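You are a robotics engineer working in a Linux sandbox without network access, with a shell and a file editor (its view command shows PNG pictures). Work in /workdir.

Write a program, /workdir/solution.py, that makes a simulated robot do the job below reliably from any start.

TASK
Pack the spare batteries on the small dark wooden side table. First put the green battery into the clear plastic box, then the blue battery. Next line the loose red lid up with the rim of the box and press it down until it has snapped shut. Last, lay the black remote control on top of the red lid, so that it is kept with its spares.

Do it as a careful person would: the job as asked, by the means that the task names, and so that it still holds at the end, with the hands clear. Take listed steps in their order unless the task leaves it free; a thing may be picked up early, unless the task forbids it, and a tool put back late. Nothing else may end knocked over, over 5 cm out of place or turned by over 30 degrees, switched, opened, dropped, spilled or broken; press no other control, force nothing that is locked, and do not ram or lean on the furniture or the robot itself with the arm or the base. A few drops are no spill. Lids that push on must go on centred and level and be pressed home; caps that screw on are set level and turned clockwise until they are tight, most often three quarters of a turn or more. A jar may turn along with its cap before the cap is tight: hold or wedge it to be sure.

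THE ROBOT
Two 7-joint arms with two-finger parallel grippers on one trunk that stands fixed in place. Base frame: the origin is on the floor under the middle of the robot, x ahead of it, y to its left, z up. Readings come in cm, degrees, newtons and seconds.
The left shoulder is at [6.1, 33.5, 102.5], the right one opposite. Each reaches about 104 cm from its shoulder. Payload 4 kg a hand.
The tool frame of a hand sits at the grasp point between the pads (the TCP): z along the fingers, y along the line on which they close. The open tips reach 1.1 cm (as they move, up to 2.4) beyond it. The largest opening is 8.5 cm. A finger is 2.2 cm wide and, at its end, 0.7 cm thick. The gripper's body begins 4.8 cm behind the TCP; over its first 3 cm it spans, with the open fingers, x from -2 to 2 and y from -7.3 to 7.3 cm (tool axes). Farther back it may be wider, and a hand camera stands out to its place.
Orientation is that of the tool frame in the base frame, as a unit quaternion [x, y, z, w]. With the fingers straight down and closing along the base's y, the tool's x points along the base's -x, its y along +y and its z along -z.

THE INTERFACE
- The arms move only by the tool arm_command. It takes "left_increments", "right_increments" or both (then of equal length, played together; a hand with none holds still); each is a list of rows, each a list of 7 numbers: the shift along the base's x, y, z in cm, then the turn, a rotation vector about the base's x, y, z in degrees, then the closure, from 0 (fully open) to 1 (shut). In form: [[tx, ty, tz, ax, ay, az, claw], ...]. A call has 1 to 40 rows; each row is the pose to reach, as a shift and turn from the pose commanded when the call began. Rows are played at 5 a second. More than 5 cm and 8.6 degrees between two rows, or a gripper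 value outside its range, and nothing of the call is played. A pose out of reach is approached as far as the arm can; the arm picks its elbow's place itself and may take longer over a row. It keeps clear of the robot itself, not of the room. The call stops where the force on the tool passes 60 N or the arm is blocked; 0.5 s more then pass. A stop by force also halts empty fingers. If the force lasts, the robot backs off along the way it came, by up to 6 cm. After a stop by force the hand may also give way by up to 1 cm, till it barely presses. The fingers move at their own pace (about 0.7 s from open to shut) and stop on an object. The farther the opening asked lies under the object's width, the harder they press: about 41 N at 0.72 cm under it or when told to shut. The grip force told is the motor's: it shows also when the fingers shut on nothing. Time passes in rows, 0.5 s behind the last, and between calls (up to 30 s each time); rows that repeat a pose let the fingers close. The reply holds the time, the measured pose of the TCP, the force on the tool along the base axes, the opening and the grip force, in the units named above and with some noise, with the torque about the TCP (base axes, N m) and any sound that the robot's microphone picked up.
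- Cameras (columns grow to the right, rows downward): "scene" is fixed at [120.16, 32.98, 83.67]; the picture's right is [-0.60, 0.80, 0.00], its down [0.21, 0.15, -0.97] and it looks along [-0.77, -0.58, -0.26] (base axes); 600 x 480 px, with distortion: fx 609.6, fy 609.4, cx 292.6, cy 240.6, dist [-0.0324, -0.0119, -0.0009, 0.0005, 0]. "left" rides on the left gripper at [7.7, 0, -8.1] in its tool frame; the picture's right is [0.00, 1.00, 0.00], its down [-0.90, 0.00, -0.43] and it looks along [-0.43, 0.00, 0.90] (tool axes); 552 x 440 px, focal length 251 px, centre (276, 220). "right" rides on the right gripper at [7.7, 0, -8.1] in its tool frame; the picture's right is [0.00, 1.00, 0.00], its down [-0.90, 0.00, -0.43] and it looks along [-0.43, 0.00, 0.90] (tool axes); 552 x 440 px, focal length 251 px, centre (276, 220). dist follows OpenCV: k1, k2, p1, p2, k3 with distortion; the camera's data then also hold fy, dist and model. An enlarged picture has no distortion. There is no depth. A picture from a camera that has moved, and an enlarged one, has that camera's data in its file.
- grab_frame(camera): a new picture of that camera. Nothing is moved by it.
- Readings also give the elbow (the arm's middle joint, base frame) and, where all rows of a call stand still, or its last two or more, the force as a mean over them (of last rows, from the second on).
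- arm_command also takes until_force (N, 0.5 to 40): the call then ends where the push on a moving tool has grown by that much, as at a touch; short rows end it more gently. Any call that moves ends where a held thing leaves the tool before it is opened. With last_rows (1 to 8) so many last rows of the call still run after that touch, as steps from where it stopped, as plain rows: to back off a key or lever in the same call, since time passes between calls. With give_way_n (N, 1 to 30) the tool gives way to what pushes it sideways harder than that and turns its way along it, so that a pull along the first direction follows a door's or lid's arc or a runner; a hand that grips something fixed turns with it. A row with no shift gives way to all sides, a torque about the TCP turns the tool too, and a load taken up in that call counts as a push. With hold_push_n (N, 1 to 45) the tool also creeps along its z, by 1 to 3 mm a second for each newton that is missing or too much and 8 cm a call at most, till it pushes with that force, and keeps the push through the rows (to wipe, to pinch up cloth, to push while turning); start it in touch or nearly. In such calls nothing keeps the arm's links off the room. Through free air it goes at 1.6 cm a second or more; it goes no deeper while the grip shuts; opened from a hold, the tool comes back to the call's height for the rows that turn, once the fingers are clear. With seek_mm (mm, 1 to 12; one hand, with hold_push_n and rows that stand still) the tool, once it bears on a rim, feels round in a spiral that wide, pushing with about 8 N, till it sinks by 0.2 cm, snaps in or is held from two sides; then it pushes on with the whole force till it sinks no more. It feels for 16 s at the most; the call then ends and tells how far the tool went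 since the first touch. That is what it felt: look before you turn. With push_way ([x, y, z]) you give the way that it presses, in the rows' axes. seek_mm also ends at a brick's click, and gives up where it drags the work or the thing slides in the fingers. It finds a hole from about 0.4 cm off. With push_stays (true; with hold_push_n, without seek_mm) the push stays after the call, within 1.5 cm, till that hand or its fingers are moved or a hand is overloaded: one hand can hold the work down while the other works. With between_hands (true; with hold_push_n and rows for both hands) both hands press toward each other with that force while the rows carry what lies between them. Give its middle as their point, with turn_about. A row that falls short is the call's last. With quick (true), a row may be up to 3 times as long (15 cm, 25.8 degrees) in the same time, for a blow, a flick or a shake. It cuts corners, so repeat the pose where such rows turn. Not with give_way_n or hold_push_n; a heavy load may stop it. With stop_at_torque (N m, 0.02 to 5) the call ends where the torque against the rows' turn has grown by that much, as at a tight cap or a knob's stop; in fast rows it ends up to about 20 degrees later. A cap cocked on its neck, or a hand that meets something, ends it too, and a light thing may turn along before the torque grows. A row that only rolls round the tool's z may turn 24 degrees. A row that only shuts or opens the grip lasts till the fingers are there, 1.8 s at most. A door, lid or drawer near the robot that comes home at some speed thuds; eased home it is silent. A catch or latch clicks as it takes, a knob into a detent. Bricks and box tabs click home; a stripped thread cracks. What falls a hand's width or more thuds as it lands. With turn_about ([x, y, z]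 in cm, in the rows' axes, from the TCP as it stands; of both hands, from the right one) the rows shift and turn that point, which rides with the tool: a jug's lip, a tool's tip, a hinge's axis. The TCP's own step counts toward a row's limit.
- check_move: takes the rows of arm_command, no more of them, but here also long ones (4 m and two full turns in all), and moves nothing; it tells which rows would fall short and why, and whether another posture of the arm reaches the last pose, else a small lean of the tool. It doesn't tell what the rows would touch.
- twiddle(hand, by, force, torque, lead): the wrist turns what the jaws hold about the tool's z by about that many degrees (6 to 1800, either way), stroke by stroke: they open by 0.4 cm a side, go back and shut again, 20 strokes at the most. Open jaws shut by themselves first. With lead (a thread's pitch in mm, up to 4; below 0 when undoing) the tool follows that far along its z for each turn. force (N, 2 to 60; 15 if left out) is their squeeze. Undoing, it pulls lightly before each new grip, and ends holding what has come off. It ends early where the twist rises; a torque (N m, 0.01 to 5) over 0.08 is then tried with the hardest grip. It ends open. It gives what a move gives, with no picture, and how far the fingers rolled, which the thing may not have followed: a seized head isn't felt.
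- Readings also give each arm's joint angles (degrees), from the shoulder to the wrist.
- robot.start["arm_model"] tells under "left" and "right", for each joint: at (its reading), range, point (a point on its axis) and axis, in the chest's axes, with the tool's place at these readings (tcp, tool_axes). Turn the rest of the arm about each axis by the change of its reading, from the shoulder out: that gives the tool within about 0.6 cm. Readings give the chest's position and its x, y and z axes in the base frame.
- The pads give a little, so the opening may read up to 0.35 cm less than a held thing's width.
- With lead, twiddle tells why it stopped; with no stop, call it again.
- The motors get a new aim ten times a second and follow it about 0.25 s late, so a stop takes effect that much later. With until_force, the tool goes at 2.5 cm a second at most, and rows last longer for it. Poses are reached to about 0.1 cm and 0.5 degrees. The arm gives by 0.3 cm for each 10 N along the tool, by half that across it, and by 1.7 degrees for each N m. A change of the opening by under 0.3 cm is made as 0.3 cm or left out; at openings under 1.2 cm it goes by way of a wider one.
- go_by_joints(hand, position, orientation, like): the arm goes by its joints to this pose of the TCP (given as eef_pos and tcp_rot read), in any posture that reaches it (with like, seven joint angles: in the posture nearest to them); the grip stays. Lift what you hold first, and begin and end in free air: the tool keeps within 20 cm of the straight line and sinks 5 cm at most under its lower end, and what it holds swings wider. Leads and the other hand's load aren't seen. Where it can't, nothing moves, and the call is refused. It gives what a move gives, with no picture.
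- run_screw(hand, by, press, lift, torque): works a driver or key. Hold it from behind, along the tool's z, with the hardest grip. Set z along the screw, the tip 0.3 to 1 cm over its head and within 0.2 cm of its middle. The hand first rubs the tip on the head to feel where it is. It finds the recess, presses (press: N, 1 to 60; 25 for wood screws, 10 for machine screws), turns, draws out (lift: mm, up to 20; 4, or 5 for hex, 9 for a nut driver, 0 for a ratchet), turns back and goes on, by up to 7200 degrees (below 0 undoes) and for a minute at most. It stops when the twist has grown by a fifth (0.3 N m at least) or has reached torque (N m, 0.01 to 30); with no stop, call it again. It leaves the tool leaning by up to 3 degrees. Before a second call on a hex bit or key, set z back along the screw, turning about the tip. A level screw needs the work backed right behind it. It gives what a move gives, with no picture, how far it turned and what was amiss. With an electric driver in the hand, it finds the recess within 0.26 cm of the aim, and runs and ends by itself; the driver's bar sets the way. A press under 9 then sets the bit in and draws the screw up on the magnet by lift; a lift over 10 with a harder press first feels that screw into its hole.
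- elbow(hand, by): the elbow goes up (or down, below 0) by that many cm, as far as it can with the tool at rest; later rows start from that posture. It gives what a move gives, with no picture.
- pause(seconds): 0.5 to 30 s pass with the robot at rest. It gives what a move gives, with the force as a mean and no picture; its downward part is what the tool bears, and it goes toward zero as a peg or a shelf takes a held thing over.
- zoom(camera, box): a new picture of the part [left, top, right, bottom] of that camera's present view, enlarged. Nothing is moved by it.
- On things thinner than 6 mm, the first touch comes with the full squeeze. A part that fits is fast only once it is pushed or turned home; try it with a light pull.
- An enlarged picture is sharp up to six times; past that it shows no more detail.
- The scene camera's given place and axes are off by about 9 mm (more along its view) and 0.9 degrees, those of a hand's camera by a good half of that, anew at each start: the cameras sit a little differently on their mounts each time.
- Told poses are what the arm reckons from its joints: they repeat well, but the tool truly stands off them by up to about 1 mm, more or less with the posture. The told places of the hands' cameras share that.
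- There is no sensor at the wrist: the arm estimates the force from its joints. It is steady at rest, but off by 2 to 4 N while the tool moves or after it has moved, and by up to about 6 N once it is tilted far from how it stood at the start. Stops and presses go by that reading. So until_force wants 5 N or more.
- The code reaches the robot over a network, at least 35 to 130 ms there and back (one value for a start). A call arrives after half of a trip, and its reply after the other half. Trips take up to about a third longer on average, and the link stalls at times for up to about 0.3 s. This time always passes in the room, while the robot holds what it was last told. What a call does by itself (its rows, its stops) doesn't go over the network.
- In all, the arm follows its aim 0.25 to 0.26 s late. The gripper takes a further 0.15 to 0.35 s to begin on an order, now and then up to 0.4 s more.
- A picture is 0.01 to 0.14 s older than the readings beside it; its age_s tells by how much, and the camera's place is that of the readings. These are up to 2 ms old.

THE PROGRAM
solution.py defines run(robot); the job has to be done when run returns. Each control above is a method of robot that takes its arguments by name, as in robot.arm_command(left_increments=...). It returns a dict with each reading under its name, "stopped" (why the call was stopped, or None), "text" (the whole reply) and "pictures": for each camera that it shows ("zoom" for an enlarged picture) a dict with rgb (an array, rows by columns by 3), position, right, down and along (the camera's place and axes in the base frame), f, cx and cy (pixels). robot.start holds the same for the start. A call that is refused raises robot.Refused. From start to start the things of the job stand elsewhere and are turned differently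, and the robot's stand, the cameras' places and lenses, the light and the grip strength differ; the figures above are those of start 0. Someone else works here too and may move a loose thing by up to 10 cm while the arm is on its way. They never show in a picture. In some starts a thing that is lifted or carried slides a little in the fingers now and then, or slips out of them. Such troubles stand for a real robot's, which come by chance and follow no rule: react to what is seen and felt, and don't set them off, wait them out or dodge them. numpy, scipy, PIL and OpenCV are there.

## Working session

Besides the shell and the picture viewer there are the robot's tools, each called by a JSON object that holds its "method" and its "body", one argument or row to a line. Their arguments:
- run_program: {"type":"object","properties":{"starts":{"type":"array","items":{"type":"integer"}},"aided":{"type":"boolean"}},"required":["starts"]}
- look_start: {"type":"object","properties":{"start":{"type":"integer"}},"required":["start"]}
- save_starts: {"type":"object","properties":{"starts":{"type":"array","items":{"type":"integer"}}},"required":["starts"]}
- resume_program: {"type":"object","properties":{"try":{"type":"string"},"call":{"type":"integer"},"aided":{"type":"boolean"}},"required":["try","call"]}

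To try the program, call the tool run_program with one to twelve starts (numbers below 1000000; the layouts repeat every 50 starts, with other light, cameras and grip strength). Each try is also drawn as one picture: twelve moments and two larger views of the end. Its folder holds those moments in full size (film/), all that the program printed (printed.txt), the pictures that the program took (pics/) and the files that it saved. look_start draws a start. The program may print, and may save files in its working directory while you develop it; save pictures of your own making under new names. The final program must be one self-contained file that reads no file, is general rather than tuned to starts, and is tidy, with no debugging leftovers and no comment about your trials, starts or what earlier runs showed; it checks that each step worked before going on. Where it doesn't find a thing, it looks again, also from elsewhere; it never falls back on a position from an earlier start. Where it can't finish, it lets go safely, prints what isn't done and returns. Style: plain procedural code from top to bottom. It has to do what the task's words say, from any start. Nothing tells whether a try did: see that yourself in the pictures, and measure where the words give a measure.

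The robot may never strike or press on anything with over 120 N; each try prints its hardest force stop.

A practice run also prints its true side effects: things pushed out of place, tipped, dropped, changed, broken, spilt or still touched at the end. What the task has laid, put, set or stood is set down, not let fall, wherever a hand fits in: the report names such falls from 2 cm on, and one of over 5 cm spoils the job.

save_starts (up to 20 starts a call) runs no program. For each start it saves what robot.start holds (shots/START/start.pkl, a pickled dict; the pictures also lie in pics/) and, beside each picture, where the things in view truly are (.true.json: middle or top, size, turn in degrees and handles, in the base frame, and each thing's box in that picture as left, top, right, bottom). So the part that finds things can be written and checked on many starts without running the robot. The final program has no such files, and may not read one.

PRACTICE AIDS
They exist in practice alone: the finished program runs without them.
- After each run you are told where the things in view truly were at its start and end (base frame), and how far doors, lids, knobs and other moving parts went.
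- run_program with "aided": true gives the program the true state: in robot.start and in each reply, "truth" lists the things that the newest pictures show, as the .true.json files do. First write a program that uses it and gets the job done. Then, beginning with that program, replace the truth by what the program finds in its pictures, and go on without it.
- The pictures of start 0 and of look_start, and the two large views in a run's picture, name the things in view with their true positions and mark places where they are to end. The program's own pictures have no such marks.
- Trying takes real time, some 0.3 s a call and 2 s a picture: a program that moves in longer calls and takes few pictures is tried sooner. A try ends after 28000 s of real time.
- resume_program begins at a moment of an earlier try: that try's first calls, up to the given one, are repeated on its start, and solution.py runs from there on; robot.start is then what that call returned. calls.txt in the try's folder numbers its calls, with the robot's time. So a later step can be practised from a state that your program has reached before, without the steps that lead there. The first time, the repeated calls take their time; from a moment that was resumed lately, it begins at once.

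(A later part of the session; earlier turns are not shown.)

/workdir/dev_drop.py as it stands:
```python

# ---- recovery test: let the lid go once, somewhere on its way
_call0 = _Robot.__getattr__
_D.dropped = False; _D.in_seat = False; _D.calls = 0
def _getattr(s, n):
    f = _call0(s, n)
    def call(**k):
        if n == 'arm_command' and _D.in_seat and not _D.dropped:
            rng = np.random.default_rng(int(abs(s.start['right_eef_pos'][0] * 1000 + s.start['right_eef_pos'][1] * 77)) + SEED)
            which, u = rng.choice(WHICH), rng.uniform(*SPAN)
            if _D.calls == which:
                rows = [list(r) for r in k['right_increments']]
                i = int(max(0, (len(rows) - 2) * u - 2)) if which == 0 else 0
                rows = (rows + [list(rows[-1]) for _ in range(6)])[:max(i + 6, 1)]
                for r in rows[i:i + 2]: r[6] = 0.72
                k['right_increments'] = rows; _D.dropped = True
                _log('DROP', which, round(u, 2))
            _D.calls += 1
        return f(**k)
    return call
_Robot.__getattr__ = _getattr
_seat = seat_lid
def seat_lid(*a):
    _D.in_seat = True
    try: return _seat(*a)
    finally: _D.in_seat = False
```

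{"method": "run_program", "body": {
  "starts": [30,31,32,33,34,35,36,37,38,39]
}}

```text
start 30: the program ran to its end; ended at 205 s after 121 calls; force stops 0; side effects: none; picture: runs/033_start30/film.png
truly, at the start (base frame, cm): rechargeable battery middle [77.1, 1.7, 47.7], turned -134.0 degrees; food box middle [76.9, -23.4, 50.0], turned -3.0 degrees; rechargeable battery middle [71.0, -13.5, 47.7], turned -90.0 degrees; disc player remote middle [58.4, -1.8, 47.9], turned -28.0 degrees; lid middle [59.5, -25.6, 48.3], turned -90.0 degrees; disc player remote eject button middle [60.6, 4.5, 49.0], slid to -0.0 (shut 0.0, open 0.2); disc player remote play button middle [59.4, 2.4, 49.0], slid to -0.0 (shut 0.0, open 0.2); disc player remote stop button middle [61.4, 1.4, 49.0], slid to -0.0 (shut 0.0, open 0.2); grey cushion middle [27.1, -53.0, 52.3]
truly, at the end (base frame, cm): rechargeable battery middle [79.3, -23.7, 48.1], turned 91.0 degrees; food box middle [77.1, -22.9, 50.0], turned -3.0 degrees; rechargeable battery middle [79.5, -22.3, 48.1], turned -89.0 degrees; disc player remote middle [77.1, -23.1, 54.7], turned -92.0 degrees; lid middle [77.1, -22.9, 52.9], turned 177.0 degrees; disc player remote play button middle [81.4, -22.1, 55.8], slid to -0.0 (shut 0.0, open 0.2); disc player remote stop button middle [81.3, -24.3, 55.8], slid to -0.0 (shut 0.0, open 0.2); disc player remote eject button middle [83.8, -22.2, 55.8], slid to -0.0 (shut 0.0, open 0.2); coaster middle [82.0, -8.5, 47.2], turned -90.0 degrees
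truly, parts that move: disc player remote eject button slides from 0 (shut) to 2 (open) mm: -0 at the start, -0 to -0 on the way, -0 at the end; disc player remote play button slides from 0 (shut) to 2 (open) mm: -0 at the start, -0 to -0 on the way, -0 at the end; disc player remote stop button slides from 0 (shut) to 2 (open) mm: -0 at the start, -0 to -0 on the way, -0 at the end
Done: both batteries are in the shut box and the remote lies on its lid.

start 31: the program ran to its end; ended at 183 s after 104 calls; force stops 0; side effects: none; picture: runs/033_start31/film.png
truly, at the start (base frame, cm): rechargeable battery middle [64.5, 6.6, 47.7], turned 0.0 degrees; food box middle [67.2, -21.6, 50.0], turned -141.0 degrees; rechargeable battery middle [62.5, -5.5, 47.7], turned 148.0 degrees; disc player remote middle [53.0, 5.6, 47.9], turned -90.0 degrees; lid middle [49.5, -12.4, 48.8], turned -90.0 degrees; disc player remote eject button middle [59.6, 6.7, 49.0], slid to -0.0 (shut 0.0, open 0.2); disc player remote play button middle [57.2, 6.7, 49.0], slid to -0.0 (shut 0.0, open 0.2); disc player remote stop button middle [57.2, 4.5, 49.0], slid to -0.0 (shut 0.0, open 0.2); coaster middle [72.0, 4.6, 47.2], turned -90.0 degrees
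truly, at the end (base frame, cm): rechargeable battery middle [65.2, -22.1, 48.1], turned -50.0 degrees; food box middle [67.4, -22.1, 50.0], turned -142.0 degrees; rechargeable battery middle [67.0, -24.2, 48.1], turned 127.0 degrees; disc player remote middle [67.3, -22.1, 54.7], turned -52.0 degrees; lid middle [67.4, -22.1, 52.9], turned -142.0 degrees; disc player remote play button middle [69.9, -18.6, 55.8], slid to -0.0 (shut 0.0, open 0.2); disc player remote stop button middle [71.3, -20.4, 55.8], slid to -0.0 (shut 0.0, open 0.2); disc player remote eject button middle [71.8, -17.2, 55.8], slid to -0.0 (shut 0.0, open 0.2); coaster middle [72.0, 4.6, 47.2], turned -90.0 degrees
truly, parts that move: disc player remote eject button slides from 0 (shut) to 2 (open) mm: -0 at the start, -0 to -0 on the way, -0 at the end; disc player remote play button slides from 0 (shut) to 2 (open) mm: -0 at the start, -0 to -0 on the way, -0 at the end; disc player remote stop button slides from 0 (shut) to 2 (open) mm: -0 at the start, -0 to -0 on the way, -0 at the end
Done: both batteries are in the shut box and the remote lies on its lid.

start 32: the program ran to its end; ended at 180 s after 107 calls; force stops 0; side effects: none; picture: runs/033_start32/film.png
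truly, at the start (base frame, cm): rechargeable battery middle [75.8, 6.1, 47.7], turned 118.0 degrees; food box middle [76.8, -19.5, 50.0], turned 146.0 degrees; rechargeable battery middle [63.1, -16.1, 47.7], turned -45.0 degrees; disc player remote middle [56.6, 0.1, 47.9], turned -116.0 degrees; lid middle [54.5, -20.7, 48.3], turned -90.0 degrees; disc player remote play button middle [60.9, -0.8, 49.0], slid to -0.0 (shut 0.0, open 0.2); disc player remote stop button middle [59.9, -2.7, 49.0], slid to -0.0 (shut 0.0, open 0.2); disc player remote eject button middle [63.0, -1.8, 49.0], slid to -0.0 (shut 0.0, open 0.2); grey cushion middle [22.1, -48.0, 52.3]; coaster middle [77.0, -3.6, 47.2], turned -90.0 degrees
truly, at the end (base frame, cm): rechargeable battery middle [80.1, -20.7, 48.1], turned 145.0 degrees; food box middle [77.4, -19.0, 50.0], turned 146.0 degrees; rechargeable battery middle [74.7, -16.4, 48.1], turned -30.0 degrees; disc player remote middle [77.3, -19.0, 54.7], turned -125.0 degrees; lid middle [77.4, -19.0, 52.9], turned -34.0 degrees; disc player remote play button middle [81.4, -20.5, 55.8], slid to -0.0 (shut 0.0, open 0.2); disc player remote stop button middle [80.1, -22.3, 55.8], slid to -0.0 (shut 0.0, open 0.2); disc player remote eject button middle [83.4, -21.8, 55.8], slid to -0.0 (shut 0.0, open 0.2); coaster middle [77.0, -3.6, 47.2], turned -90.0 degrees
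truly, parts that move: disc player remote play button slides from 0 (shut) to 2 (open) mm: -0 at the start, -0 to -0 on the way, -0 at the end; disc player remote stop button slides from 0 (shut) to 2 (open) mm: -0 at the start, -0 to -0 on the way, -0 at the end; disc player remote eject button slides from 0 (shut) to 2 (open) mm: -0 at the start, -0 to -0 on the way, -0 at the end
Done: both batteries are in the shut box and the remote lies on its lid.

start 33: the program ran to its end; ended at 185 s after 104 calls; force stops 0; side effects: none; picture: runs/033_start33/film.png
truly, at the start (base frame, cm): rechargeable battery middle [74.1, 4.0, 47.7], turned 0.0 degrees; food box middle [73.8, -18.8, 50.0], turned -112.0 degrees; rechargeable battery middle [70.6, -3.0, 47.7], turned -90.0 degrees; disc player remote middle [58.1, 2.1, 47.9], turned 49.0 degrees; lid middle [59.1, -15.0, 48.8], turned -90.0 degrees; disc player remote stop button middle [55.7, 5.7, 49.0], slid to -0.0 (shut 0.0, open 0.2); disc player remote eject button middle [52.4, 5.6, 49.0], slid to -0.0 (shut 0.0, open 0.2); disc player remote play button middle [54.2, 4.0, 49.0], slid to -0.0 (shut 0.0, open 0.2); grey cushion middle [22.1, -48.0, 52.3]; coaster middle [81.6, 2.0, 47.2], turned -90.0 degrees
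truly, at the end (base frame, cm): rechargeable battery middle [76.6, -18.2, 48.1], turned -21.0 degrees; food box middle [74.5, -18.9, 50.0], turned -111.0 degrees; rechargeable battery middle [72.6, -21.8, 48.1], turned -112.0 degrees; disc player remote middle [74.5, -18.9, 54.7], turned -22.0 degrees; lid middle [74.5, -18.9, 52.9], turned -111.0 degrees; disc player remote eject button middle [76.0, -12.3, 55.8], slid to -0.0 (shut 0.0, open 0.2); disc player remote play button middle [75.1, -14.5, 55.8], slid to -0.0 (shut 0.0, open 0.2); disc player remote stop button middle [77.1, -15.4, 55.8], slid to -0.0 (shut 0.0, open 0.2); coaster middle [81.6, 2.0, 47.2], turned -90.0 degrees
truly, parts that move: disc player remote stop button slides from 0 (shut) to 2 (open) mm: -0 at the start, -0 to -0 on the way, -0 at the end; disc player remote eject button slides from 0 (shut) to 2 (open) mm: -0 at the start, -0 to -0 on the way, -0 at the end; disc player remote play button slides from 0 (shut) to 2 (open) mm: -0 at the start, -0 to -0 on the way, -0 at the end
Done: both batteries are in the shut box and the remote lies on its lid.

start 34: the program ran to its end; ended at 176 s after 104 calls; force stops 0; side effects: none; picture: runs/033_start34/film.png
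truly, at the start (base frame, cm): rechargeable battery middle [69.5, 1.9, 47.7], turned 0.0 degrees; food box middle [67.9, -20.4, 50.0], turned -93.0 degrees; rechargeable battery middle [63.2, -4.7, 47.7], turned 79.0 degrees; disc player remote middle [53.2, 2.7, 47.9], turned -174.0 degrees; lid middle [54.5, -17.1, 48.8], turned -90.0 degrees; disc player remote play button middle [54.7, -1.4, 49.0], slid to -0.0 (shut 0.0, open 0.2); disc player remote stop button middle [52.5, -1.6, 49.0], slid to -0.0 (shut 0.0, open 0.2); disc player remote eject button middle [54.9, -3.8, 49.0], slid to -0.0 (shut 0.0, open 0.2); grey cushion middle [22.1, -48.0, 52.3]; coaster middle [77.0, -0.1, 47.2], turned -90.0 degrees
truly, at the end (base frame, cm): rechargeable battery middle [68.2, -23.6, 48.1], turned -94.0 degrees; food box middle [68.3, -20.5, 50.0], turned -93.0 degrees; rechargeable battery middle [68.8, -17.2, 48.1], turned 87.0 degrees; disc player remote middle [68.4, -20.4, 54.7], turned 177.0 degrees; lid middle [68.3, -20.5, 52.9], turned -93.0 degrees; disc player remote play button middle [69.3, -24.6, 55.8], slid to -0.0 (shut 0.0, open 0.2); disc player remote stop button middle [67.1, -24.5, 55.8], slid to -0.0 (shut 0.0, open 0.2); disc player remote eject button middle [69.2, -27.0, 55.8], slid to -0.0 (shut 0.0, open 0.2); coaster middle [77.0, -0.1, 47.2], turned -90.0 degrees
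truly, parts that move: disc player remote play button slides from 0 (shut) to 2 (open) mm: -0 at the start, -0 to -0 on the way, -0 at the end; disc player remote stop button slides from 0 (shut) to 2 (open) mm: -0 at the start, -0 to -0 on the way, -0 at the end; disc player remote eject button slides from 0 (shut) to 2 (open) mm: -0 at the start, -0 to -0 on the way, -0 at the end
Done: both batteries are in the shut box and the remote lies on its lid.

start 35: the program ran to its end; ended at 183 s after 105 calls; force stops 0; side effects: none; picture: runs/033_start35/film.png
truly, at the start (base frame, cm): rechargeable battery middle [69.5, -4.3, 47.7], turned 0.0 degrees; food box middle [72.3, -27.9, 50.0], turned -14.0 degrees; rechargeable battery middle [65.1, -15.2, 47.7], turned 116.0 degrees; disc player remote middle [57.0, -0.4, 47.9], turned -65.0 degrees; lid middle [54.5, -23.3, 48.8], turned -90.0 degrees; disc player remote play button middle [60.3, 2.4, 49.0], slid to -0.0 (shut 0.0, open 0.2); disc player remote eject button middle [62.5, 3.4, 49.0], slid to -0.0 (shut 0.0, open 0.2); disc player remote stop button middle [61.3, 0.4, 49.0], slid to -0.0 (shut 0.0, open 0.2); grey cushion middle [22.1, -53.0, 52.3]
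truly, at the end (base frame, cm): rechargeable battery middle [75.6, -28.0, 48.1], turned -12.0 degrees; food box middle [72.4, -27.3, 50.0], turned -13.0 degrees; rechargeable battery middle [69.3, -26.3, 48.1], turned 166.0 degrees; disc player remote middle [72.4, -27.2, 54.7], turned -103.0 degrees; lid middle [72.4, -27.3, 52.9], turned 167.0 degrees; disc player remote play button middle [76.8, -27.1, 55.8], slid to -0.0 (shut 0.0, open 0.2); disc player remote eject button middle [79.1, -27.7, 55.8], slid to -0.0 (shut 0.0, open 0.2); disc player remote stop button middle [76.2, -29.3, 55.8], slid to -0.0 (shut 0.0, open 0.2); coaster middle [77.0, -6.3, 47.2], turned -90.0 degrees
truly, parts that move: disc player remote play button slides from 0 (shut) to 2 (open) mm: -0 at the start, -0 to -0 on the way, -0 at the end; disc player remote eject button slides from 0 (shut) to 2 (open) mm: -0 at the start, -0 to -0 on the way, -0 at the end; disc player remote stop button slides from 0 (shut) to 2 (open) mm: -0 at the start, -0 to -0 on the way, -0 at the end
Done: both batteries are in the shut box and the remote lies on its lid.

start 36: the program ran to its end; ended at 209 s after 128 calls; force stops 0; side effects: none; picture: runs/033_start36/film.png
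truly, at the start (base frame, cm): rechargeable battery middle [71.2, 7.6, 47.7], turned -85.0 degrees; food box middle [76.1, -21.6, 50.0], turned -91.0 degrees; rechargeable battery middle [68.8, 3.4, 47.7], turned -99.0 degrees; disc player remote middle [54.8, 0.3, 47.9], turned 103.0 degrees; lid middle [58.0, -15.0, 48.8], turned -90.0 degrees; disc player remote stop button middle [50.5, 0.4, 49.0], slid to -0.0 (shut 0.0, open 0.2); disc player remote play button middle [51.0, -1.8, 49.0], slid to -0.0 (shut 0.0, open 0.2); coaster middle [80.5, 2.0, 47.2], turned -90.0 degrees; disc player remote eject button middle [48.6, -2.3, 49.0], slid to -0.0 (shut 0.0, open 0.2)
truly, at the end (base frame, cm): rechargeable battery middle [76.8, -24.4, 48.1], turned -92.0 degrees; food box middle [76.7, -21.6, 50.0], turned -91.0 degrees; rechargeable battery middle [76.8, -18.4, 48.1], turned -90.0 degrees; disc player remote middle [76.8, -21.7, 54.7], turned 178.0 degrees; lid middle [76.7, -21.6, 52.9], turned -91.0 degrees; disc player remote stop button middle [75.6, -25.8, 55.8], slid to -0.0 (shut 0.0, open 0.2); disc player remote play button middle [77.8, -25.9, 55.8], slid to -0.0 (shut 0.0, open 0.2); disc player remote eject button middle [77.7, -28.3, 55.8], slid to -0.0 (shut 0.0, open 0.2); coaster middle [80.5, 2.0, 47.2], turned -90.0 degrees
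truly, parts that move: disc player remote stop button slides from 0 (shut) to 2 (open) mm: -0 at the start, -0 to -0 on the way, -0 at the end; disc player remote play button slides from 0 (shut) to 2 (open) mm: -0 at the start, -0 to -0 on the way, -0 at the end; disc player remote eject button slides from 0 (shut) to 2 (open) mm: -0 at the start, -0 to -0 on the way, -0 at the end
Done: both batteries are in the shut box and the remote lies on its lid.

start 37: the program ran to its end; ended at 177 s after 104 calls; force stops 0; side effects: none; picture: runs/033_start37/film.png
truly, at the start (base frame, cm): rechargeable battery middle [72.0, 4.0, 47.7], turned 0.0 degrees; food box middle [78.9, -17.5, 50.0], turned 93.0 degrees; rechargeable battery middle [66.1, -13.4, 47.7], turned 155.0 degrees; disc player remote middle [60.5, 3.0, 47.9], turned -90.0 degrees; lid middle [57.0, -15.0, 48.8], turned -90.0 degrees; grey cushion middle [27.1, -48.0, 52.3]; disc player remote play button middle [64.7, 4.1, 49.0], slid to -0.0 (shut 0.0, open 0.2); disc player remote eject button middle [67.1, 4.1, 49.0], slid to -0.0 (shut 0.0, open 0.2); disc player remote stop button middle [64.7, 1.9, 49.0], slid to -0.0 (shut 0.0, open 0.2)
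truly, at the end (base frame, cm): rechargeable battery middle [81.5, -19.1, 48.1], turned 0.0 degrees; food box middle [79.6, -17.6, 50.0], turned 93.0 degrees; rechargeable battery middle [79.8, -19.2, 48.1], turned -177.0 degrees; disc player remote middle [79.3, -16.8, 54.7], turned -178.0 degrees; lid middle [79.6, -17.6, 52.9], turned -87.0 degrees; disc player remote play button middle [80.6, -21.0, 55.8], slid to -0.0 (shut 0.0, open 0.2); disc player remote stop button middle [78.4, -21.1, 55.8], slid to -0.0 (shut 0.0, open 0.2); disc player remote eject button middle [80.7, -23.4, 55.8], slid to -0.0 (shut 0.0, open 0.2); coaster middle [79.5, 2.0, 47.2], turned -90.0 degrees
truly, parts that move: disc player remote play button slides from 0 (shut) to 2 (open) mm: -0 at the start, -0 to -0 on the way, -0 at the end; disc player remote eject button slides from 0 (shut) to 2 (open) mm: -0 at the start, -0 to -0 on the way, -0 at the end; disc player remote stop button slides from 0 (shut) to 2 (open) mm: -0 at the start, -0 to -0 on the way, -0 at the end
Done: both batteries are in the shut box and the remote lies on its lid.

start 38: the program ran to its end; ended at 26 s after 13 calls; force stops 0; side effects: none; picture: runs/033_start38/film.png
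truly, at the start (base frame, cm): rechargeable battery middle [86.2, 5.4, 47.7], turned -25.0 degrees; food box middle [82.0, -17.7, 50.0], turned 94.0 degrees; rechargeable battery middle [71.0, -8.2, 47.7], turned -90.0 degrees; disc player remote middle [62.0, 3.1, 47.9], turned -12.0 degrees; lid middle [59.5, -20.3, 48.3], turned -90.0 degrees; disc player remote eject button middle [62.3, 9.8, 49.0], slid to -0.0 (shut 0.0, open 0.2); disc player remote play button middle [61.8, 7.4, 49.0], slid to -0.0 (shut 0.0, open 0.2); disc player remote stop button middle [63.9, 7.0, 49.0], slid to -0.0 (shut 0.0, open 0.2); grey cushion middle [27.1, -48.0, 52.3]
truly, at the end (base frame, cm): rechargeable battery middle [86.2, 5.4, 47.7], turned -25.0 degrees; food box middle [82.0, -17.7, 50.0], turned 94.0 degrees; rechargeable battery middle [71.0, -8.2, 47.7], turned -90.0 degrees; disc player remote middle [62.0, 3.1, 47.9], turned -12.0 degrees; lid middle [59.5, -20.3, 48.3], turned -90.0 degrees; coaster middle [82.0, -3.2, 47.2], turned -90.0 degrees; disc player remote stop button middle [63.9, 7.0, 49.0], slid to -0.0 (shut 0.0, open 0.2); disc player remote play button middle [61.8, 7.4, 49.0], slid to -0.0 (shut 0.0, open 0.2); disc player remote eject button middle [62.3, 9.8, 49.0], slid to -0.0 (shut 0.0, open 0.2)
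truly, parts that move: disc player remote eject button slides from 0 (shut) to 2 (open) mm: -0 at the start, -0 to -0 on the way, -0 at the end; disc player remote play button slides from 0 (shut) to 2 (open) mm: -0 at the start, -0 to -0 on the way, -0 at the end; disc player remote stop button slides from 0 (shut) to 2 (open) mm: -0 at the start, -0 to -0 on the way, -0 at the end
Stopped: the green battery is out of reach. Not done: put the green battery into the box; put the blue battery into the box; put the lid on the box and press it shut; lay the remote on the lid.

start 39: the program ran to its end; ended at 184 s after 105 calls; force stops 0; side effects: none; picture: runs/033_start39/film.png
truly, at the start (base frame, cm): rechargeable battery middle [71.5, 4.0, 47.7], turned 0.0 degrees; food box middle [73.7, -17.2, 50.0], turned 76.0 degrees; rechargeable battery middle [64.7, -5.6, 47.7], turned 12.0 degrees; disc player remote middle [60.0, 3.0, 47.9], turned -90.0 degrees; lid middle [56.5, -15.0, 48.8], turned -90.0 degrees; disc player remote play button middle [64.2, 4.1, 49.0], slid to -0.0 (shut 0.0, open 0.2); disc player remote eject button middle [66.6, 4.1, 49.0], slid to -0.0 (shut 0.0, open 0.2); disc player remote stop button middle [64.2, 1.9, 49.0], slid to -0.0 (shut 0.0, open 0.2); grey cushion middle [27.1, -48.0, 52.3]
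truly, at the end (base frame, cm): rechargeable battery middle [75.3, -19.4, 48.1], turned 165.0 degrees; food box middle [74.1, -17.4, 50.0], turned 76.0 degrees; rechargeable battery middle [72.9, -16.3, 48.1], turned -16.0 degrees; disc player remote middle [74.1, -17.5, 54.7], turned -15.0 degrees; lid middle [74.1, -17.4, 52.9], turned -104.0 degrees; disc player remote play button middle [74.1, -13.1, 55.8], slid to -0.0 (shut 0.0, open 0.2); disc player remote stop button middle [76.2, -13.7, 55.8], slid to -0.0 (shut 0.0, open 0.2); disc player remote eject button middle [74.7, -10.8, 55.8], slid to -0.0 (shut 0.0, open 0.2); coaster middle [79.0, 2.0, 47.2], turned -90.0 degrees
truly, parts that move: disc player remote play button slides from 0 (shut) to 2 (open) mm: -0 at the start, -0 to -0 on the way, -0 at the end; disc player remote eject button slides from 0 (shut) to 2 (open) mm: -0 at the start, -0 to -0 on the way, -0 at the end; disc player remote stop button slides from 0 (shut) to 2 (open) mm: -0 at the start, -0 to -0 on the way, -0 at the end
Done: both batteries are in the shut box and the remote lies on its lid.
```

```bash
cd /workdir && cat src/e_plan.py && cat pt.py && cat build.sh
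```

```text
# ---------------------------------------------------------------- choosing poses

def obstacles(job, but=()):
    """Points on the sides of the things, and on the inner wall of the box."""
    points = []
    for name, thing in job.things.items():
        if name in but:
            continue
        length, width, height = SHAPES[name]["size"]
        radius = SHAPES[name]["outline"][2]
        rings = [(0.0, depth) for depth in np.arange(0, height, 1.6)]
        if name == "box":
            rings += [(1.2, 0.0), (1.7, 3.0), (2.2, 5.2)]
        elif name in BATTERIES:
            rings += [(1.0, 0.7)]
        for shrink, depth in rings:
            ring = outline(length - shrink, width - shrink, max(0.1, radius - shrink / 3), 0.7)[0]
            points.append(thing.position + (ring - depth * UP) @ thing.axes.T)
    return np.vstack(points)


def clearance(points, position, axes, blocks):
    """The least distance between points and blocks, which are given as ranges in the frame at a pose."""
    blocks = np.array(blocks)
    beyond = abs(((points - position) @ axes)[:, None] - blocks.mean(axis=2)) - np.ptp(blocks, axis=2) / 2
    return (np.linalg.norm(np.maximum(beyond, 0), axis=2) + np.minimum(beyond.max(axis=2), 0)).min()


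def crowding(points, position, axes, blocks, room=0.9):
    return 12 * max(0.0, room - clearance(points, position, axes, blocks)) ** 2


def turning(job, position, axes):
    """A small cost for turning the hand from how it stands."""
    return abs(target_key(job, position, axes) - present_key(job))[3:].sum() / 200


def cheapest(options, plan_for):
    """Options are (cost, choices); plan_for makes a plan of the choices, or None, with its further cost."""
    best = None
    for cost, choices in sorted(options, key=lambda option: option[0]):
        if best and cost >= best.cost:
            break
        plan = plan_for(*choices)
        if plan and cost + plan.cost < (best.cost if best else np.inf):
            plan.cost += cost
            best = plan
    return best


def hand_plan(job, points, position, axes, hover, opening):
    """A pose of the hand, reached from a `hover` position, with the cost of getting there; None if out of reach."""
    cost = max(strain(position, axes), strain(hover, axes))
    if cost == np.inf:
        return None
    cost += turning(job, position, axes)
    cost += sum(crowding(points, at, axes, finger_blocks(opening) + HAND_BLOCKS) for at in (position, hover))
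    return SimpleNamespace(position=position, axes=axes, hover=hover, aside=0.0, opening=opening, cost=cost)


def tip_drop(axes, opening):
    """How far the lowest corner of the finger tips lies under the TCP."""
    return abs(axes[2]) @ [1.1, opening / 2 + 0.7, tip_length(opening)]


def plan_view_pose(job, aim, distance, shift):
    """A pose from which the camera looks down on `aim`, `shift` to the side of it."""
    def plan_for(yaw, pitch):
        axes = tool_axes((yaw, pitch, 0))
        position = aim - axes @ (distance * SIGHT + CAMERA + [0, shift, 0])
        return SimpleNamespace(position=position, axes=axes, cost=strain(position, axes))

    yaw = present_key(job)[3]
    return cheapest([(abs(swing) / 40 + (20 - pitch) / 12, (yaw + swing, pitch))
                     for swing in range(-180, 180, 20) for pitch in (20, 10, 0, -10)], plan_for)


def plan_grip(job, name):
    """How to take a battery, across or by its ends, or the remote, across its middle."""
    thing, points = job.things[name], obstacles(job, but=[name])
    length, width, height = SHAPES[name]["size"]
    battery = name in BATTERIES

    def plan_for(by_ends, yaw, skew, pitch, roll):
        span = length if by_ends else width
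        opening = span + (1.4 if battery else 2.0) + abs(skew) / 40
        axes = tool_axes((yaw_of(thing.axes) + 90 * by_ends + yaw + skew, pitch, roll))
        gap = 0.15
        above = max(tip_drop(axes, opening), tip_drop(axes, span)) + gap - height / 2
        # Leaning fingers hold with the lower corners of their pads.
        aside = np.clip(pitch / 55, -0.75, 0.75) * battery
        middle = np.array([-aside, 0.0, (above + aside * axes[2, 0]) / -axes[2, 2]])
        position = thing.position - height / 2 * UP - axes @ middle
        plan = hand_plan(job, points, position, axes, position - 5.5 * axes[:, 2], opening)
        if plan:
            lying = turn(90) if by_ends else turn(0, pitch).T * [[-1], [1], [-1]]
            lying = lying * [1, -1, -1] if by_ends else lying
            plan.gap = gap + max(0.0, tip_drop(axes, span) - tip_drop(axes, opening))
            plan.held = SimpleNamespace(name=name, width=span, axes=lying, position=middle + height / 2 * lying[:, 2])
        return plan

    def cost(by_ends, yaw, skew, pitch, roll):
        # Batteries that are gripped alike fit best side by side in the box.
        return 1.5 * (battery and by_ends != job.by_ends) + (skew / 15) ** 2 + (pitch / 25) ** 2 + (roll / 7) ** 2

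    if battery:
        choices = product((False, True), (0, 180), (0, -10, 10, -20, 20), range(-45, 46, 5), (0, -4, 4, -8, 8))
        choices = [c for c in choices if not (c[0] and (c[2] or abs(c[4]) > 4))]
    else:
        choices = product([False], (0, 180), [0], range(-20, 21, 5), (0, -3, 3, -6, 6))
    return cheapest([(cost(*choice), choice) for choice in choices], plan_for)


def plan_setting_down(job, points, middle, axes, floor, play):
    """The hand's pose that rests the held thing's middle at a place, on a floor of that height."""
    held = job.held
    size = np.array(SHAPES[held.name]["size"])
    lying, offset = axes @ held.axes, axes @ (held.position - size[2] / 2 * held.axes[:, 2])
    if held.name in BATTERIES:
        drop = abs(lying[2, 0]) * size[0] / 2 + np.sqrt(1 - lying[2, 0] ** 2) * size[2] / 2
    else:
        drop = abs(lying[2]) @ size / 2
    drop = max(drop - offset[2], tip_drop(axes, held.width + play))
    position = np.r_[(middle - offset)[:2], floor + drop]
    hover = np.r_[position[:2], max(job.table + TRAVEL_HEIGHT, position[2] + 3)]
    plan = hand_plan(job, points, position, axes, hover, held.width + play)
    if plan:
        plan.cost += 3 * (position[2] + offset[2] - floor - size[2] / 2) ** 2
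        plan.cost += crowding(points, position + offset, lying, [np.c_[-size, size] / 2], room=0.6)
    return plan


def plan_into_box(job):
    """Where and how to lay the held battery on the floor of the box."""
    box, points = job.things["box"], obstacles(job, but=[job.held.name])
    points = points[np.linalg.norm(points - box.position, axis=1) < 16]

    def plan_for(x, y, yaw, pitch, roll):
        axes = tool_axes((yaw_of(box.axes) + yaw, pitch, roll))
        return plan_setting_down(job, points, box.position + box.axes @ [x, y, 0], axes, job.table + BOX_FLOOR, 0.7)

    def cost(x, y, yaw, pitch, roll):
        # Each battery goes toward a corner, to leave room for the other.
        short = np.maximum((2.0, 2.0) if job.held.width > 3 else (3.2, 0.0), abs(np.array([x, y]))) - np.abs([x, y])
        return short @ [1.5, 2.0] + (pitch / 20) ** 2 + (roll / 12) ** 2

    choices = product(np.linspace(-3.2, 3.2, 9), np.linspace(-2, 2, 7), (90, 270), range(-24, 25, 8), range(-14, 15, 7))
    return cheapest([(cost(*choice), choice) for choice in choices], plan_for)


def plan_onto_lid(job):
    """How to lay the held remote along the middle of the lid."""
    lid, points = job.things["lid"], obstacles(job, but=["remote", "lid", "box"])

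    def plan_for(yaw, skew, pitch, roll):
        axes = tool_axes((yaw_of(lid.axes) + yaw + skew, pitch, roll))
        return plan_setting_down(job, points, lid.position, axes, lid.position[2], 1.4)

    choices = product((0, 180), (0, -8, 8), range(-20, 21, 5), range(-15, 16, 3))
    plan = cheapest([((c[1] / 8) ** 2 + (c[3] / 12) ** 2, c) for c in choices], plan_for)
    if plan:
        # The remote hides the lid from the camera, so the lid is sighted from one side.
        sides = [plan.axes @ [x, y, 0] * [1, 1, 0] for x in (-2.0, 0.0) for y in (-7.0, 7.0)]
        plan.aside = min(sides, key=lambda side: 10 * strain(plan.hover + side, plan.axes)
                         + np.linalg.norm(plan.hover + side - job.middle))
    return plan


def plan_fingertips(job, spot, points, closing=None, most=25):
    """The most upright way to bring the tips of the shut fingers to a spot."""
    def plan_for(yaw, pitch, roll):
        axes = tool_axes((yaw, pitch, roll))
        position = np.r_[(spot - tip_length(0) * axes[:, 2])[:2], spot[2] + tip_drop(axes, 0)]
        hover = np.r_[position[:2], max(position[2] + 3, lying_top(job, "box") + 4)]
        return hand_plan(job, points, position, axes, hover, 0.0)

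    yaws = present_key(job)[3] + np.arange(-180, 180, 15) if closing is None else (closing + 90, closing - 90)
    leans = range(-most, most + 1, 5)
    return cheapest([((pitch / 12) ** 2 + (roll / 9) ** 2, (yaw, pitch, roll))
                     for yaw, pitch, roll in product(yaws, leans, leans)], plan_for)


def plan_press(job, along):
    lid = job.things["lid"]
    return plan_fingertips(job, lid.position + lid.axes @ [along, 0, -LID_RECESS], obstacles(job, but=["lid", "box"]))


def seating_pose(box, held, across, height, tilt):
    """The hand's pose that holds the lid over the box, tilted about the lower edge of one long side.

    `held.side` is 1 for the side at -y and -1 for the other; `across` (inward) and `height` are the
    offsets of that edge from the rim.
    """
    lid_axes, mirror = box.axes @ turn(0, 0, held.side * tilt), np.array([1, held.side, 1])
    edge = box.position + box.axes @ (mirror * [0, SKIRT_EDGE[1] + across, height])
    axes = lid_axes @ held.axes.T
    return edge - lid_axes @ (mirror * SKIRT_EDGE) - axes @ held.position, axes


def seating_path(box, held):
    """Sight the rim beside the lid; hook the low edge down outside it; push it against the rim; level out."""
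    from_camera = -np.sign(held.axes[0, 1]) * held.side
    stages = ((2.7 * from_camera, 2.0, 7), (-0.7, 1.0, 7), (-0.7, -0.28, 7), (0.2, -0.28, 7), (0.5, -0.55, 1.5))
    return [seating_pose(box, held, *stage) for stage in stages]


def turned_round(thing, yaw):
    return SimpleNamespace(name=thing.name, position=thing.position, axes=thing.axes @ turn(yaw))


def plan_pinch(job):
    """Which end of the lid to pinch, how to lean the hand, and which way round to bring the lid onto the box.

    A lid that hangs over the table's edge offers only one end. If that is a poor one for the box,
    `to_box` is false: the lid is first laid flat, farther in.
    """
    points = obstacles(job, but=["lid", "box"] if lid_is_over_box(job) else ["lid"])
    unmoved = np.linalg.norm(job.things["lid"].position - job.lid_place.position) < 1.5
    detour = 3.0 if unmoved and lid_is_tilted(job.things["lid"]) else 15.0

    def plan_for(end, way_round, side, yaw, pitch):
        lid, box = turned_round(job.things["lid"], end), turned_round(job.things["box"], way_round)
        grip = tool_axes((yaw, pitch, 0))
        offset = PINCH - grip @ [-1.1 * np.sign(pitch), 0, tip_length(1.2)]
        position, axes = lid.position + lid.axes @ offset, lid.axes @ grip
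        plan = hand_plan(job, points, position, axes, position + 5 * lid.axes[:, 2], 2.6)
        if plan:
            plan.held = SimpleNamespace(name="lid", width=1.2, axes=grip.T, position=-offset @ grip, side=side)
            path = seating_path(box, plan.held)
            onward = max(strain(*pose) for pose in path)
            onward += abs(target_key(job, *path[0]) - target_key(job, position, axes))[3] / 90
            # The lid is sighted beside the box, and that had better be over the table than over its edge.
            onward += 4 * max(0.0, path[0][1][:2, 0] @ unit((job.middle - box.position)[:2]))
            # An end that doesn't stand on the table tips under the fingers.
            foot = lid.position + lid.axes @ (SHAPES["lid"]["size"] * np.array([-0.5, 0, -1]))
            plan.cost += min(onward, detour) + 10 * np.clip(abs(foot[2] - job.table) - 0.35, 0, 0.8)
            plan.to_box, plan.lengthwise = onward < detour, box.axes[:, 0]
        return plan

    choices = product((0, 180), (0, 180), (1, -1), (90, 270), range(-24, 25, 4))
    return cheapest([((choice[4] / 10) ** 2, choice) for choice in choices], plan_for)


def plan_lid_back(job):
    """How to lay the held lid flat on the table, a little nearer to its middle than it lay at first."""
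    first, points = job.lid_place, obstacles(job, but=["lid"])
    inward = first.axes[:, :2] * np.sign((job.middle - first.position) @ first.axes[:, :2])

    def plan_for(along, across, swing, way_round):
        axes = turn(yaw_of(first.axes) + swing + way_round) @ job.held.axes.T
        return plan_setting_down(job, points, first.position + inward @ [along, across], axes, job.table, 1.4)

    choices = product((2.0, 2.7, 3.4), range(8), range(-30, 31, 10), (0, 180))
    return cheapest([(1.5 * (3.4 - c[0]) + abs(c[1] - 1) / 5 + abs(c[2]) / 25, c) for c in choices], plan_for)


def lid_is_tilted(lid):
    """Whether one end or side of the lid stands clearly higher than the other."""
    return max(abs(lid.axes[2, :2] * SHAPES["lid"]["size"][:2])) > 0.55


def lid_is_over_box(job):
    return np.linalg.norm((job.things["lid"].position - job.things["box"].position)[:2]) < 6
import time,sys,glob
exec(''.join(open(f).read() for f in sorted(glob.glob('/workdir/src/[a-f]_*.py'))))
from truths import truth
np.set_printoptions(suppress=True,precision=2,linewidth=200)
def mk(s):
    T=truth(s); job=SimpleNamespace(things={},held=None,by_ends=False,table=47.,opening=8.5)
    job.tcp=np.array([64,-15,70.]); job.axes=tool_axes((190,0,0)); job.reply={'right_joint angles':[0]*7}
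    bs=sorted([t for t in T if t['name']=='rechargeable battery'],key=lambda t:-t['centre'][1])
    def add(n,t,z,dy): job.things[n]=SimpleNamespace(name=n,position=np.array([*t['centre'][:2],z]),axes=turn(t['yaw']+dy))
    for n,t in zip(BATTERIES,bs): add(n,t,48.4,90)
    for t in T:
        if t['name']=='food box': add('box',t,53.1,0)
        if t['name']=='lid': add('lid',t,49.7,0)
        if t['name']=='disc player remote': add('remote',t,48.8,90)
    job.middle=np.r_[np.mean([t.position[:2] for t in job.things.values()],axis=0),47]
    return job
def sh(p): return 'None' if p is None else '%.1f%s'%(p.cost,Rotation.from_matrix(p.axes*[-1,1,-1]).as_euler('ZYX',degrees=True).round().astype(int))
def at(job,p): job.tcp,job.axes=p.position,p.axes; job.reply={'right_joint angles':posture(p.position,p.axes)}
if __name__=='__main__':
  for s in eval(sys.argv[1]):
    job=mk(s); o=[]; t=time.time()
    for n in BATTERIES:
        p=plan_grip(job,n); at(job,p); job.held=p.held; job.by_ends=p.held.width>3
        c=clearance(obstacles(job,[n]),p.position,p.axes,finger_blocks(p.opening)+HAND_BLOCKS)
        q=plan_into_box(job); at(job,q); c2=clearance(obstacles(job,[n]),q.position,q.axes,finger_blocks(q.opening)+HAND_BLOCKS)
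        job.things[n].position,job.things[n].axes=held_pose(job); job.things[n].position[2]=48.7;job.things[n].axes=turn(yaw_of(job.things[n].axes))
        o.append('%s %s c%.1f %s'%('E' if p.held.width>2 else 'A',sh(q),c2,((job.things[n].position-job.things['box'].position)@job.things['box'].axes)[:2].round(1))); job.held=None
    box=job.things['box']; p=plan_pinch(job); P=seating_path(facing(box,p.lengthwise),p.held); o.append('lid %s>%s'%(sh(p),target_key(job,*P[0])[3:].round().astype(int)))
    job.things['lid']=SimpleNamespace(name='lid',position=box.position+[0,0,.7],axes=box.axes)
    p=plan_grip(job,'remote'); at(job,p); job.held=p.held; plan_onto_lid(job)
    print(s,' | '.join(o),'%.1fs'%(time.time()-t))
#!/bin/bash
cd /workdir; cat src/[a-f]_*.py > solution.py; [ "$1" = final ] || cat dev_tail.py >> solution.py
[ "$1" = drop ] && { echo "$2" >> solution.py; cat dev_drop.py >> solution.py; }
python -m py_compile solution.py && wc -l solution.py
```

```bash
cd /workdir && cat src/a_head.py src/d_motion.py
```

```text
"""Pack two batteries into a clear box, snap its lid shut and lay the remote control on top.

The right arm does the job, guided by its hand camera. Units: cm, degrees, newtons.
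"""
from itertools import combinations, cycle, product
from types import SimpleNamespace

import cv2
import numpy as np
from scipy.optimize import least_squares
from scipy.spatial.transform import Rotation

UP = np.array([0.0, 0.0, 1.0])

# The things, as rounded slabs. A thing's x axis is its long one and its position is the middle of its top.
# outline: length, width and corner radius of what the camera follows; depths: how far under the top that
# outline runs on the sides turned away from the camera and on those that face it; contrast: that of a clear edge.
SHAPES = {
    "green": dict(outline=(3.8, 1.45, 0.2), depths=(0.7, 0.7), contrast=0.5, size=(5.0, 1.4, 1.4)),
    "blue": dict(outline=(3.8, 1.45, 0.2), depths=(0.7, 0.7), contrast=0.5, size=(5.0, 1.4, 1.4)),
    "remote": dict(outline=(16.85, 4.65, 0.75), depths=(0.44, 1.33), contrast=0.16, size=(17.0, 4.8, 1.8)),
    "lid": dict(outline=(16.95, 9.77, 3.0), depths=(0.18, 1.76), contrast=0.5, size=(17.6, 9.8, 2.7)),
    "box": dict(outline=(15.78, 8.58, 2.4), depths=(0.21, 0.35), contrast=0.08, size=(16.4, 9.2, 6.1)),
}
BATTERIES = ("green", "blue")
TITLES = {"green": "green battery", "blue": "blue battery", "remote": "remote", "lid": "lid", "box": "box"}
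BOX_FLOOR = 0.3                            # above the table
LID_RECESS = 0.42                          # the lid's middle lies this far under its top
LID_SEATED = 0.8                           # the top of a seated lid, above the rim of the box
PINCH = np.array([-7.9, 0.0, -LID_RECESS])  # the finger tips astride the raised border at an end, in the lid's frame
SKIRT_EDGE = np.array([0.0, -4.65, -1.71])  # the lower edge of a long side of the lid

# The right arm and its hand.
SHOULDER = np.array([6.0, -33.0, 102.5])
UPPER_ARM, FOREARM, HAND, WRIST_REACH = 42.07, 31.44, 30.95, 72.0
WIDEST = 8.53
CAMERA, SIGHT = np.array([7.7, 0.0, -8.1]), np.array([-0.43, 0.0, 0.903])
HAND_BLOCKS = [((-3.8, 3.8), (-3.8, 3.8), (-25, -9)), ((-5.8, 9.5), (-1.4, 1.4), (-12, -8.5)),
               ((-3.8, 7.8), (-4.7, 4.7), (-16.5, -14))]
LEFT_HAND_PARKED = np.array([38.0, 30.0, 93.0])

WORK_AREA = np.array([66.0, -11.0, 47.0])  # where the camera starts looking for the things
TRAVEL_HEIGHT = 12.4                       # of the TCP above the table
LID_SAG = 2.0                              # the far end of a carried lid may hang this much lower
SURE = 0.8                                 # an outline that matches this well leaves no doubt
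TRIES = 6


class Unfinished(Exception):
    """The job can't be carried on."""


# ---------------------------------------------------------------- the arm

def note(job, reply):
    """Keep the readings of a reply."""
    job.reply, job.width = reply, reply["right_width"]
    job.tcp, job.axes = np.array(reply["right_eef_pos"]), Rotation.from_quat(reply["right_tcp_rot"]).as_matrix()
    return reply


def wrist_of(position, axes):
    """The way from the shoulder to the wrist."""
    return position - HAND * axes[:, 2] - SHOULDER


def posture(position, axes):
    """The joint angles, elbow up, that bring the tool to a pose; None if it is out of reach."""
    wrist = wrist_of(position, axes)
    span = np.linalg.norm(wrist)
    if not 30 < span < WRIST_REACH:
        return None
    elbow = np.arccos((span ** 2 - UPPER_ARM ** 2 - FOREARM ** 2) / (2 * UPPER_ARM * FOREARM))
    lift = np.arccos(wrist[2] / span) - np.arctan2(FOREARM * np.sin(elbow), UPPER_ARM + FOREARM * np.cos(elbow))
    swing, lift, elbow = np.degrees([np.arctan2(wrist[1], wrist[0]), lift, elbow])
    a, b, c = Rotation.from_matrix(turn(swing, lift + elbow).T @ axes * [-1, -1, 1]).as_euler("ZYZ", degrees=True)
    return np.array([swing, lift, 0.0, elbow, -a, b, -c])


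def strain(position, axes):
    """A cost that grows as a pose nears the limits of the arm and is infinite beyond them."""
    joints = posture(position, axes)
    if joints is None or abs(joints[4]) > 90 or not 2 < joints[5] < 110 or abs(joints[6]) > 155:
        return np.inf
    return (max(0, 32 - joints[3]) + max(0, 20 - joints[5]) + max(0, abs(joints[6]) - 140)) / 10


def as_key(position, axes, joints):
    """A pose as x, y, z, yaw, pitch and roll, with the yaw counted on as far as the wrist has rolled."""
    angles = Rotation.from_matrix(axes * [-1, 1, -1]).as_euler("ZYX", degrees=True)
    near = 180 + np.degrees(np.arctan2(*(position - SHOULDER)[1::-1])) + joints[4] / 2 + joints[6]
    angles[0] += 360 * round((near - angles[0]) / 360)
    return np.r_[position, angles]


def present_key(job):
    return as_key(job.tcp, job.axes, job.reply["right_joint angles"])


def target_key(job, position, axes):
    joints = posture(position, axes)
    return as_key(position, axes, job.reply["right_joint angles"] if joints is None else joints)


def within_reach(key):
    """A key, drawn in toward the shoulder if the arm would have to stretch too far for it."""
    wrist = wrist_of(key[:3], tool_axes(key[3:]))
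    excess = max(0.0, np.linalg.norm(wrist) - WRIST_REACH - 0.6)
    return key - np.r_[excess * unit(wrist[:2]), 0, 0, 0, 0]


def closure(job):
    return float(np.clip(1 - job.opening / WIDEST, 0, 1))


def follow(job, keys, step=3.5, turn_step=8.0, **options):
    """Move the tool along straight lines through keys. True if the call was stopped on the way."""
    path = [present_key(job)]
    for key in keys:
        way = key - path[-1]
        count = int(np.ceil(max(np.linalg.norm(way[:3]) / step, np.linalg.norm(way[3:]) / turn_step, 1)))
        path += map(within_reach, np.linspace(path[-1], key, count + 1)[1:])
    while len(path) > 1:
        start, rows = path[0], []
        while len(path) > 1 and len(rows) < 40 and abs(path[1][3] - start[3]) < 140:
            path.pop(0)
            swing = Rotation.from_matrix(turn(*path[0][3:]) @ turn(*start[3:]).T).as_rotvec(degrees=True)
            rows.append([*(path[0] - start)[:3].tolist(), *swing.tolist(), closure(job)])
        if note(job, job.robot.arm_command(right_increments=rows, **options))["stopped"]:
            return True
    return False


def move(job, position, axes=None, **options):
    return follow(job, [target_key(job, position, job.axes if axes is None else axes)], **options)


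def settle(job, position, axes):
    """Move to a pose nearby and take out what is left of the error, above all in height."""
    for _ in range(TRIES):
        move(job, position, axes, step=1.0)
        if all(abs(job.tcp - position) < [0.12, 0.12, 0.045]):
            break


def set_fingers(job, opening):
    job.opening = opening
    note(job, job.robot.arm_command(right_increments=[[0, 0, 0, 0, 0, 0, closure(job)]]))


def arc(job, start, end):
    """Keys between two others that carry the held thing in a bow toward the table's middle, away from its edges."""
    first, last = (key[:3] + tool_axes(key[3:]) @ job.held.position for key in (start, end))
    bow = (job.middle - (first + last) / 2) * [1, 1, 0] * min(0.5, np.linalg.norm(last - first) / 40)
    keys = []
    for share in (0.25, 0.5, 0.75):
        angles = (start + share * (end - start))[3:]
        place = first + share * (last - first) + 4 * share * (1 - share) * bow
        keys.append(np.r_[place - tool_axes(angles) @ job.held.position, angles])
    return keys


def travel(job, position, axes):
    """Go to a pose, over the top of everything on the table unless it is close by, and come to rest there."""
    start, end = present_key(job), target_key(job, position, axes)
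    keys = []
    if np.linalg.norm((end - start)[:2]) > 2.5 or np.linalg.norm((end - start)[3:]) > 15:
        height = job.table + TRAVEL_HEIGHT + (LID_SAG if job.held and job.held.name == "lid" else -0.1)
        up, over = (np.r_[key[:2], max(key[2], height), key[3:]] for key in (start, end))
        keys = [up] * int(up[2] > start[2]) + (arc(job, up, over) if job.held else []) + [over] * int(over[2] > end[2])
    follow(job, keys + [end] * 3, step=2.2 if job.held else 3.5, turn_step=7.0 if job.held else 8.0)


def lower(job, depth, step=0.15):
    """Go straight down, by `depth` at most, until the tool touches something. True if it did."""
    return move(job, job.tcp - depth * UP, step=step, until_force=5.5)


def holds(job):
    """Whether the thing that was taken is still between the fingers."""
    if job.held and job.width < (job.opening + job.held.width) / 2:
        job.things[job.held.name].position = held_pose(job)[0] * [1, 1, 0] + lying_top(job, job.held.name) * UP
        job.held = None
    return job.held is not None


def held_pose(job):
    return job.tcp + job.axes @ job.held.position, job.axes @ job.held.axes


def lying_top(job, name):
    """The height of a thing's top when it stands on the table."""
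    return job.table + SHAPES[name]["size"][2]


def let_go(job, play):
    """Open the fingers by `play`, if they still hold anything, and raise the hand clear."""
    if holds(job):
        thing = job.things[job.held.name]
        thing.position, thing.axes = held_pose(job)
        opening, job.held = job.held.width + play, None
        set_fingers(job, opening)
    rise(job)


def rise(job):
    move(job, np.r_[job.tcp[:2], max(job.tcp[2] + 1, job.table + TRAVEL_HEIGHT)], step=1.5)
```

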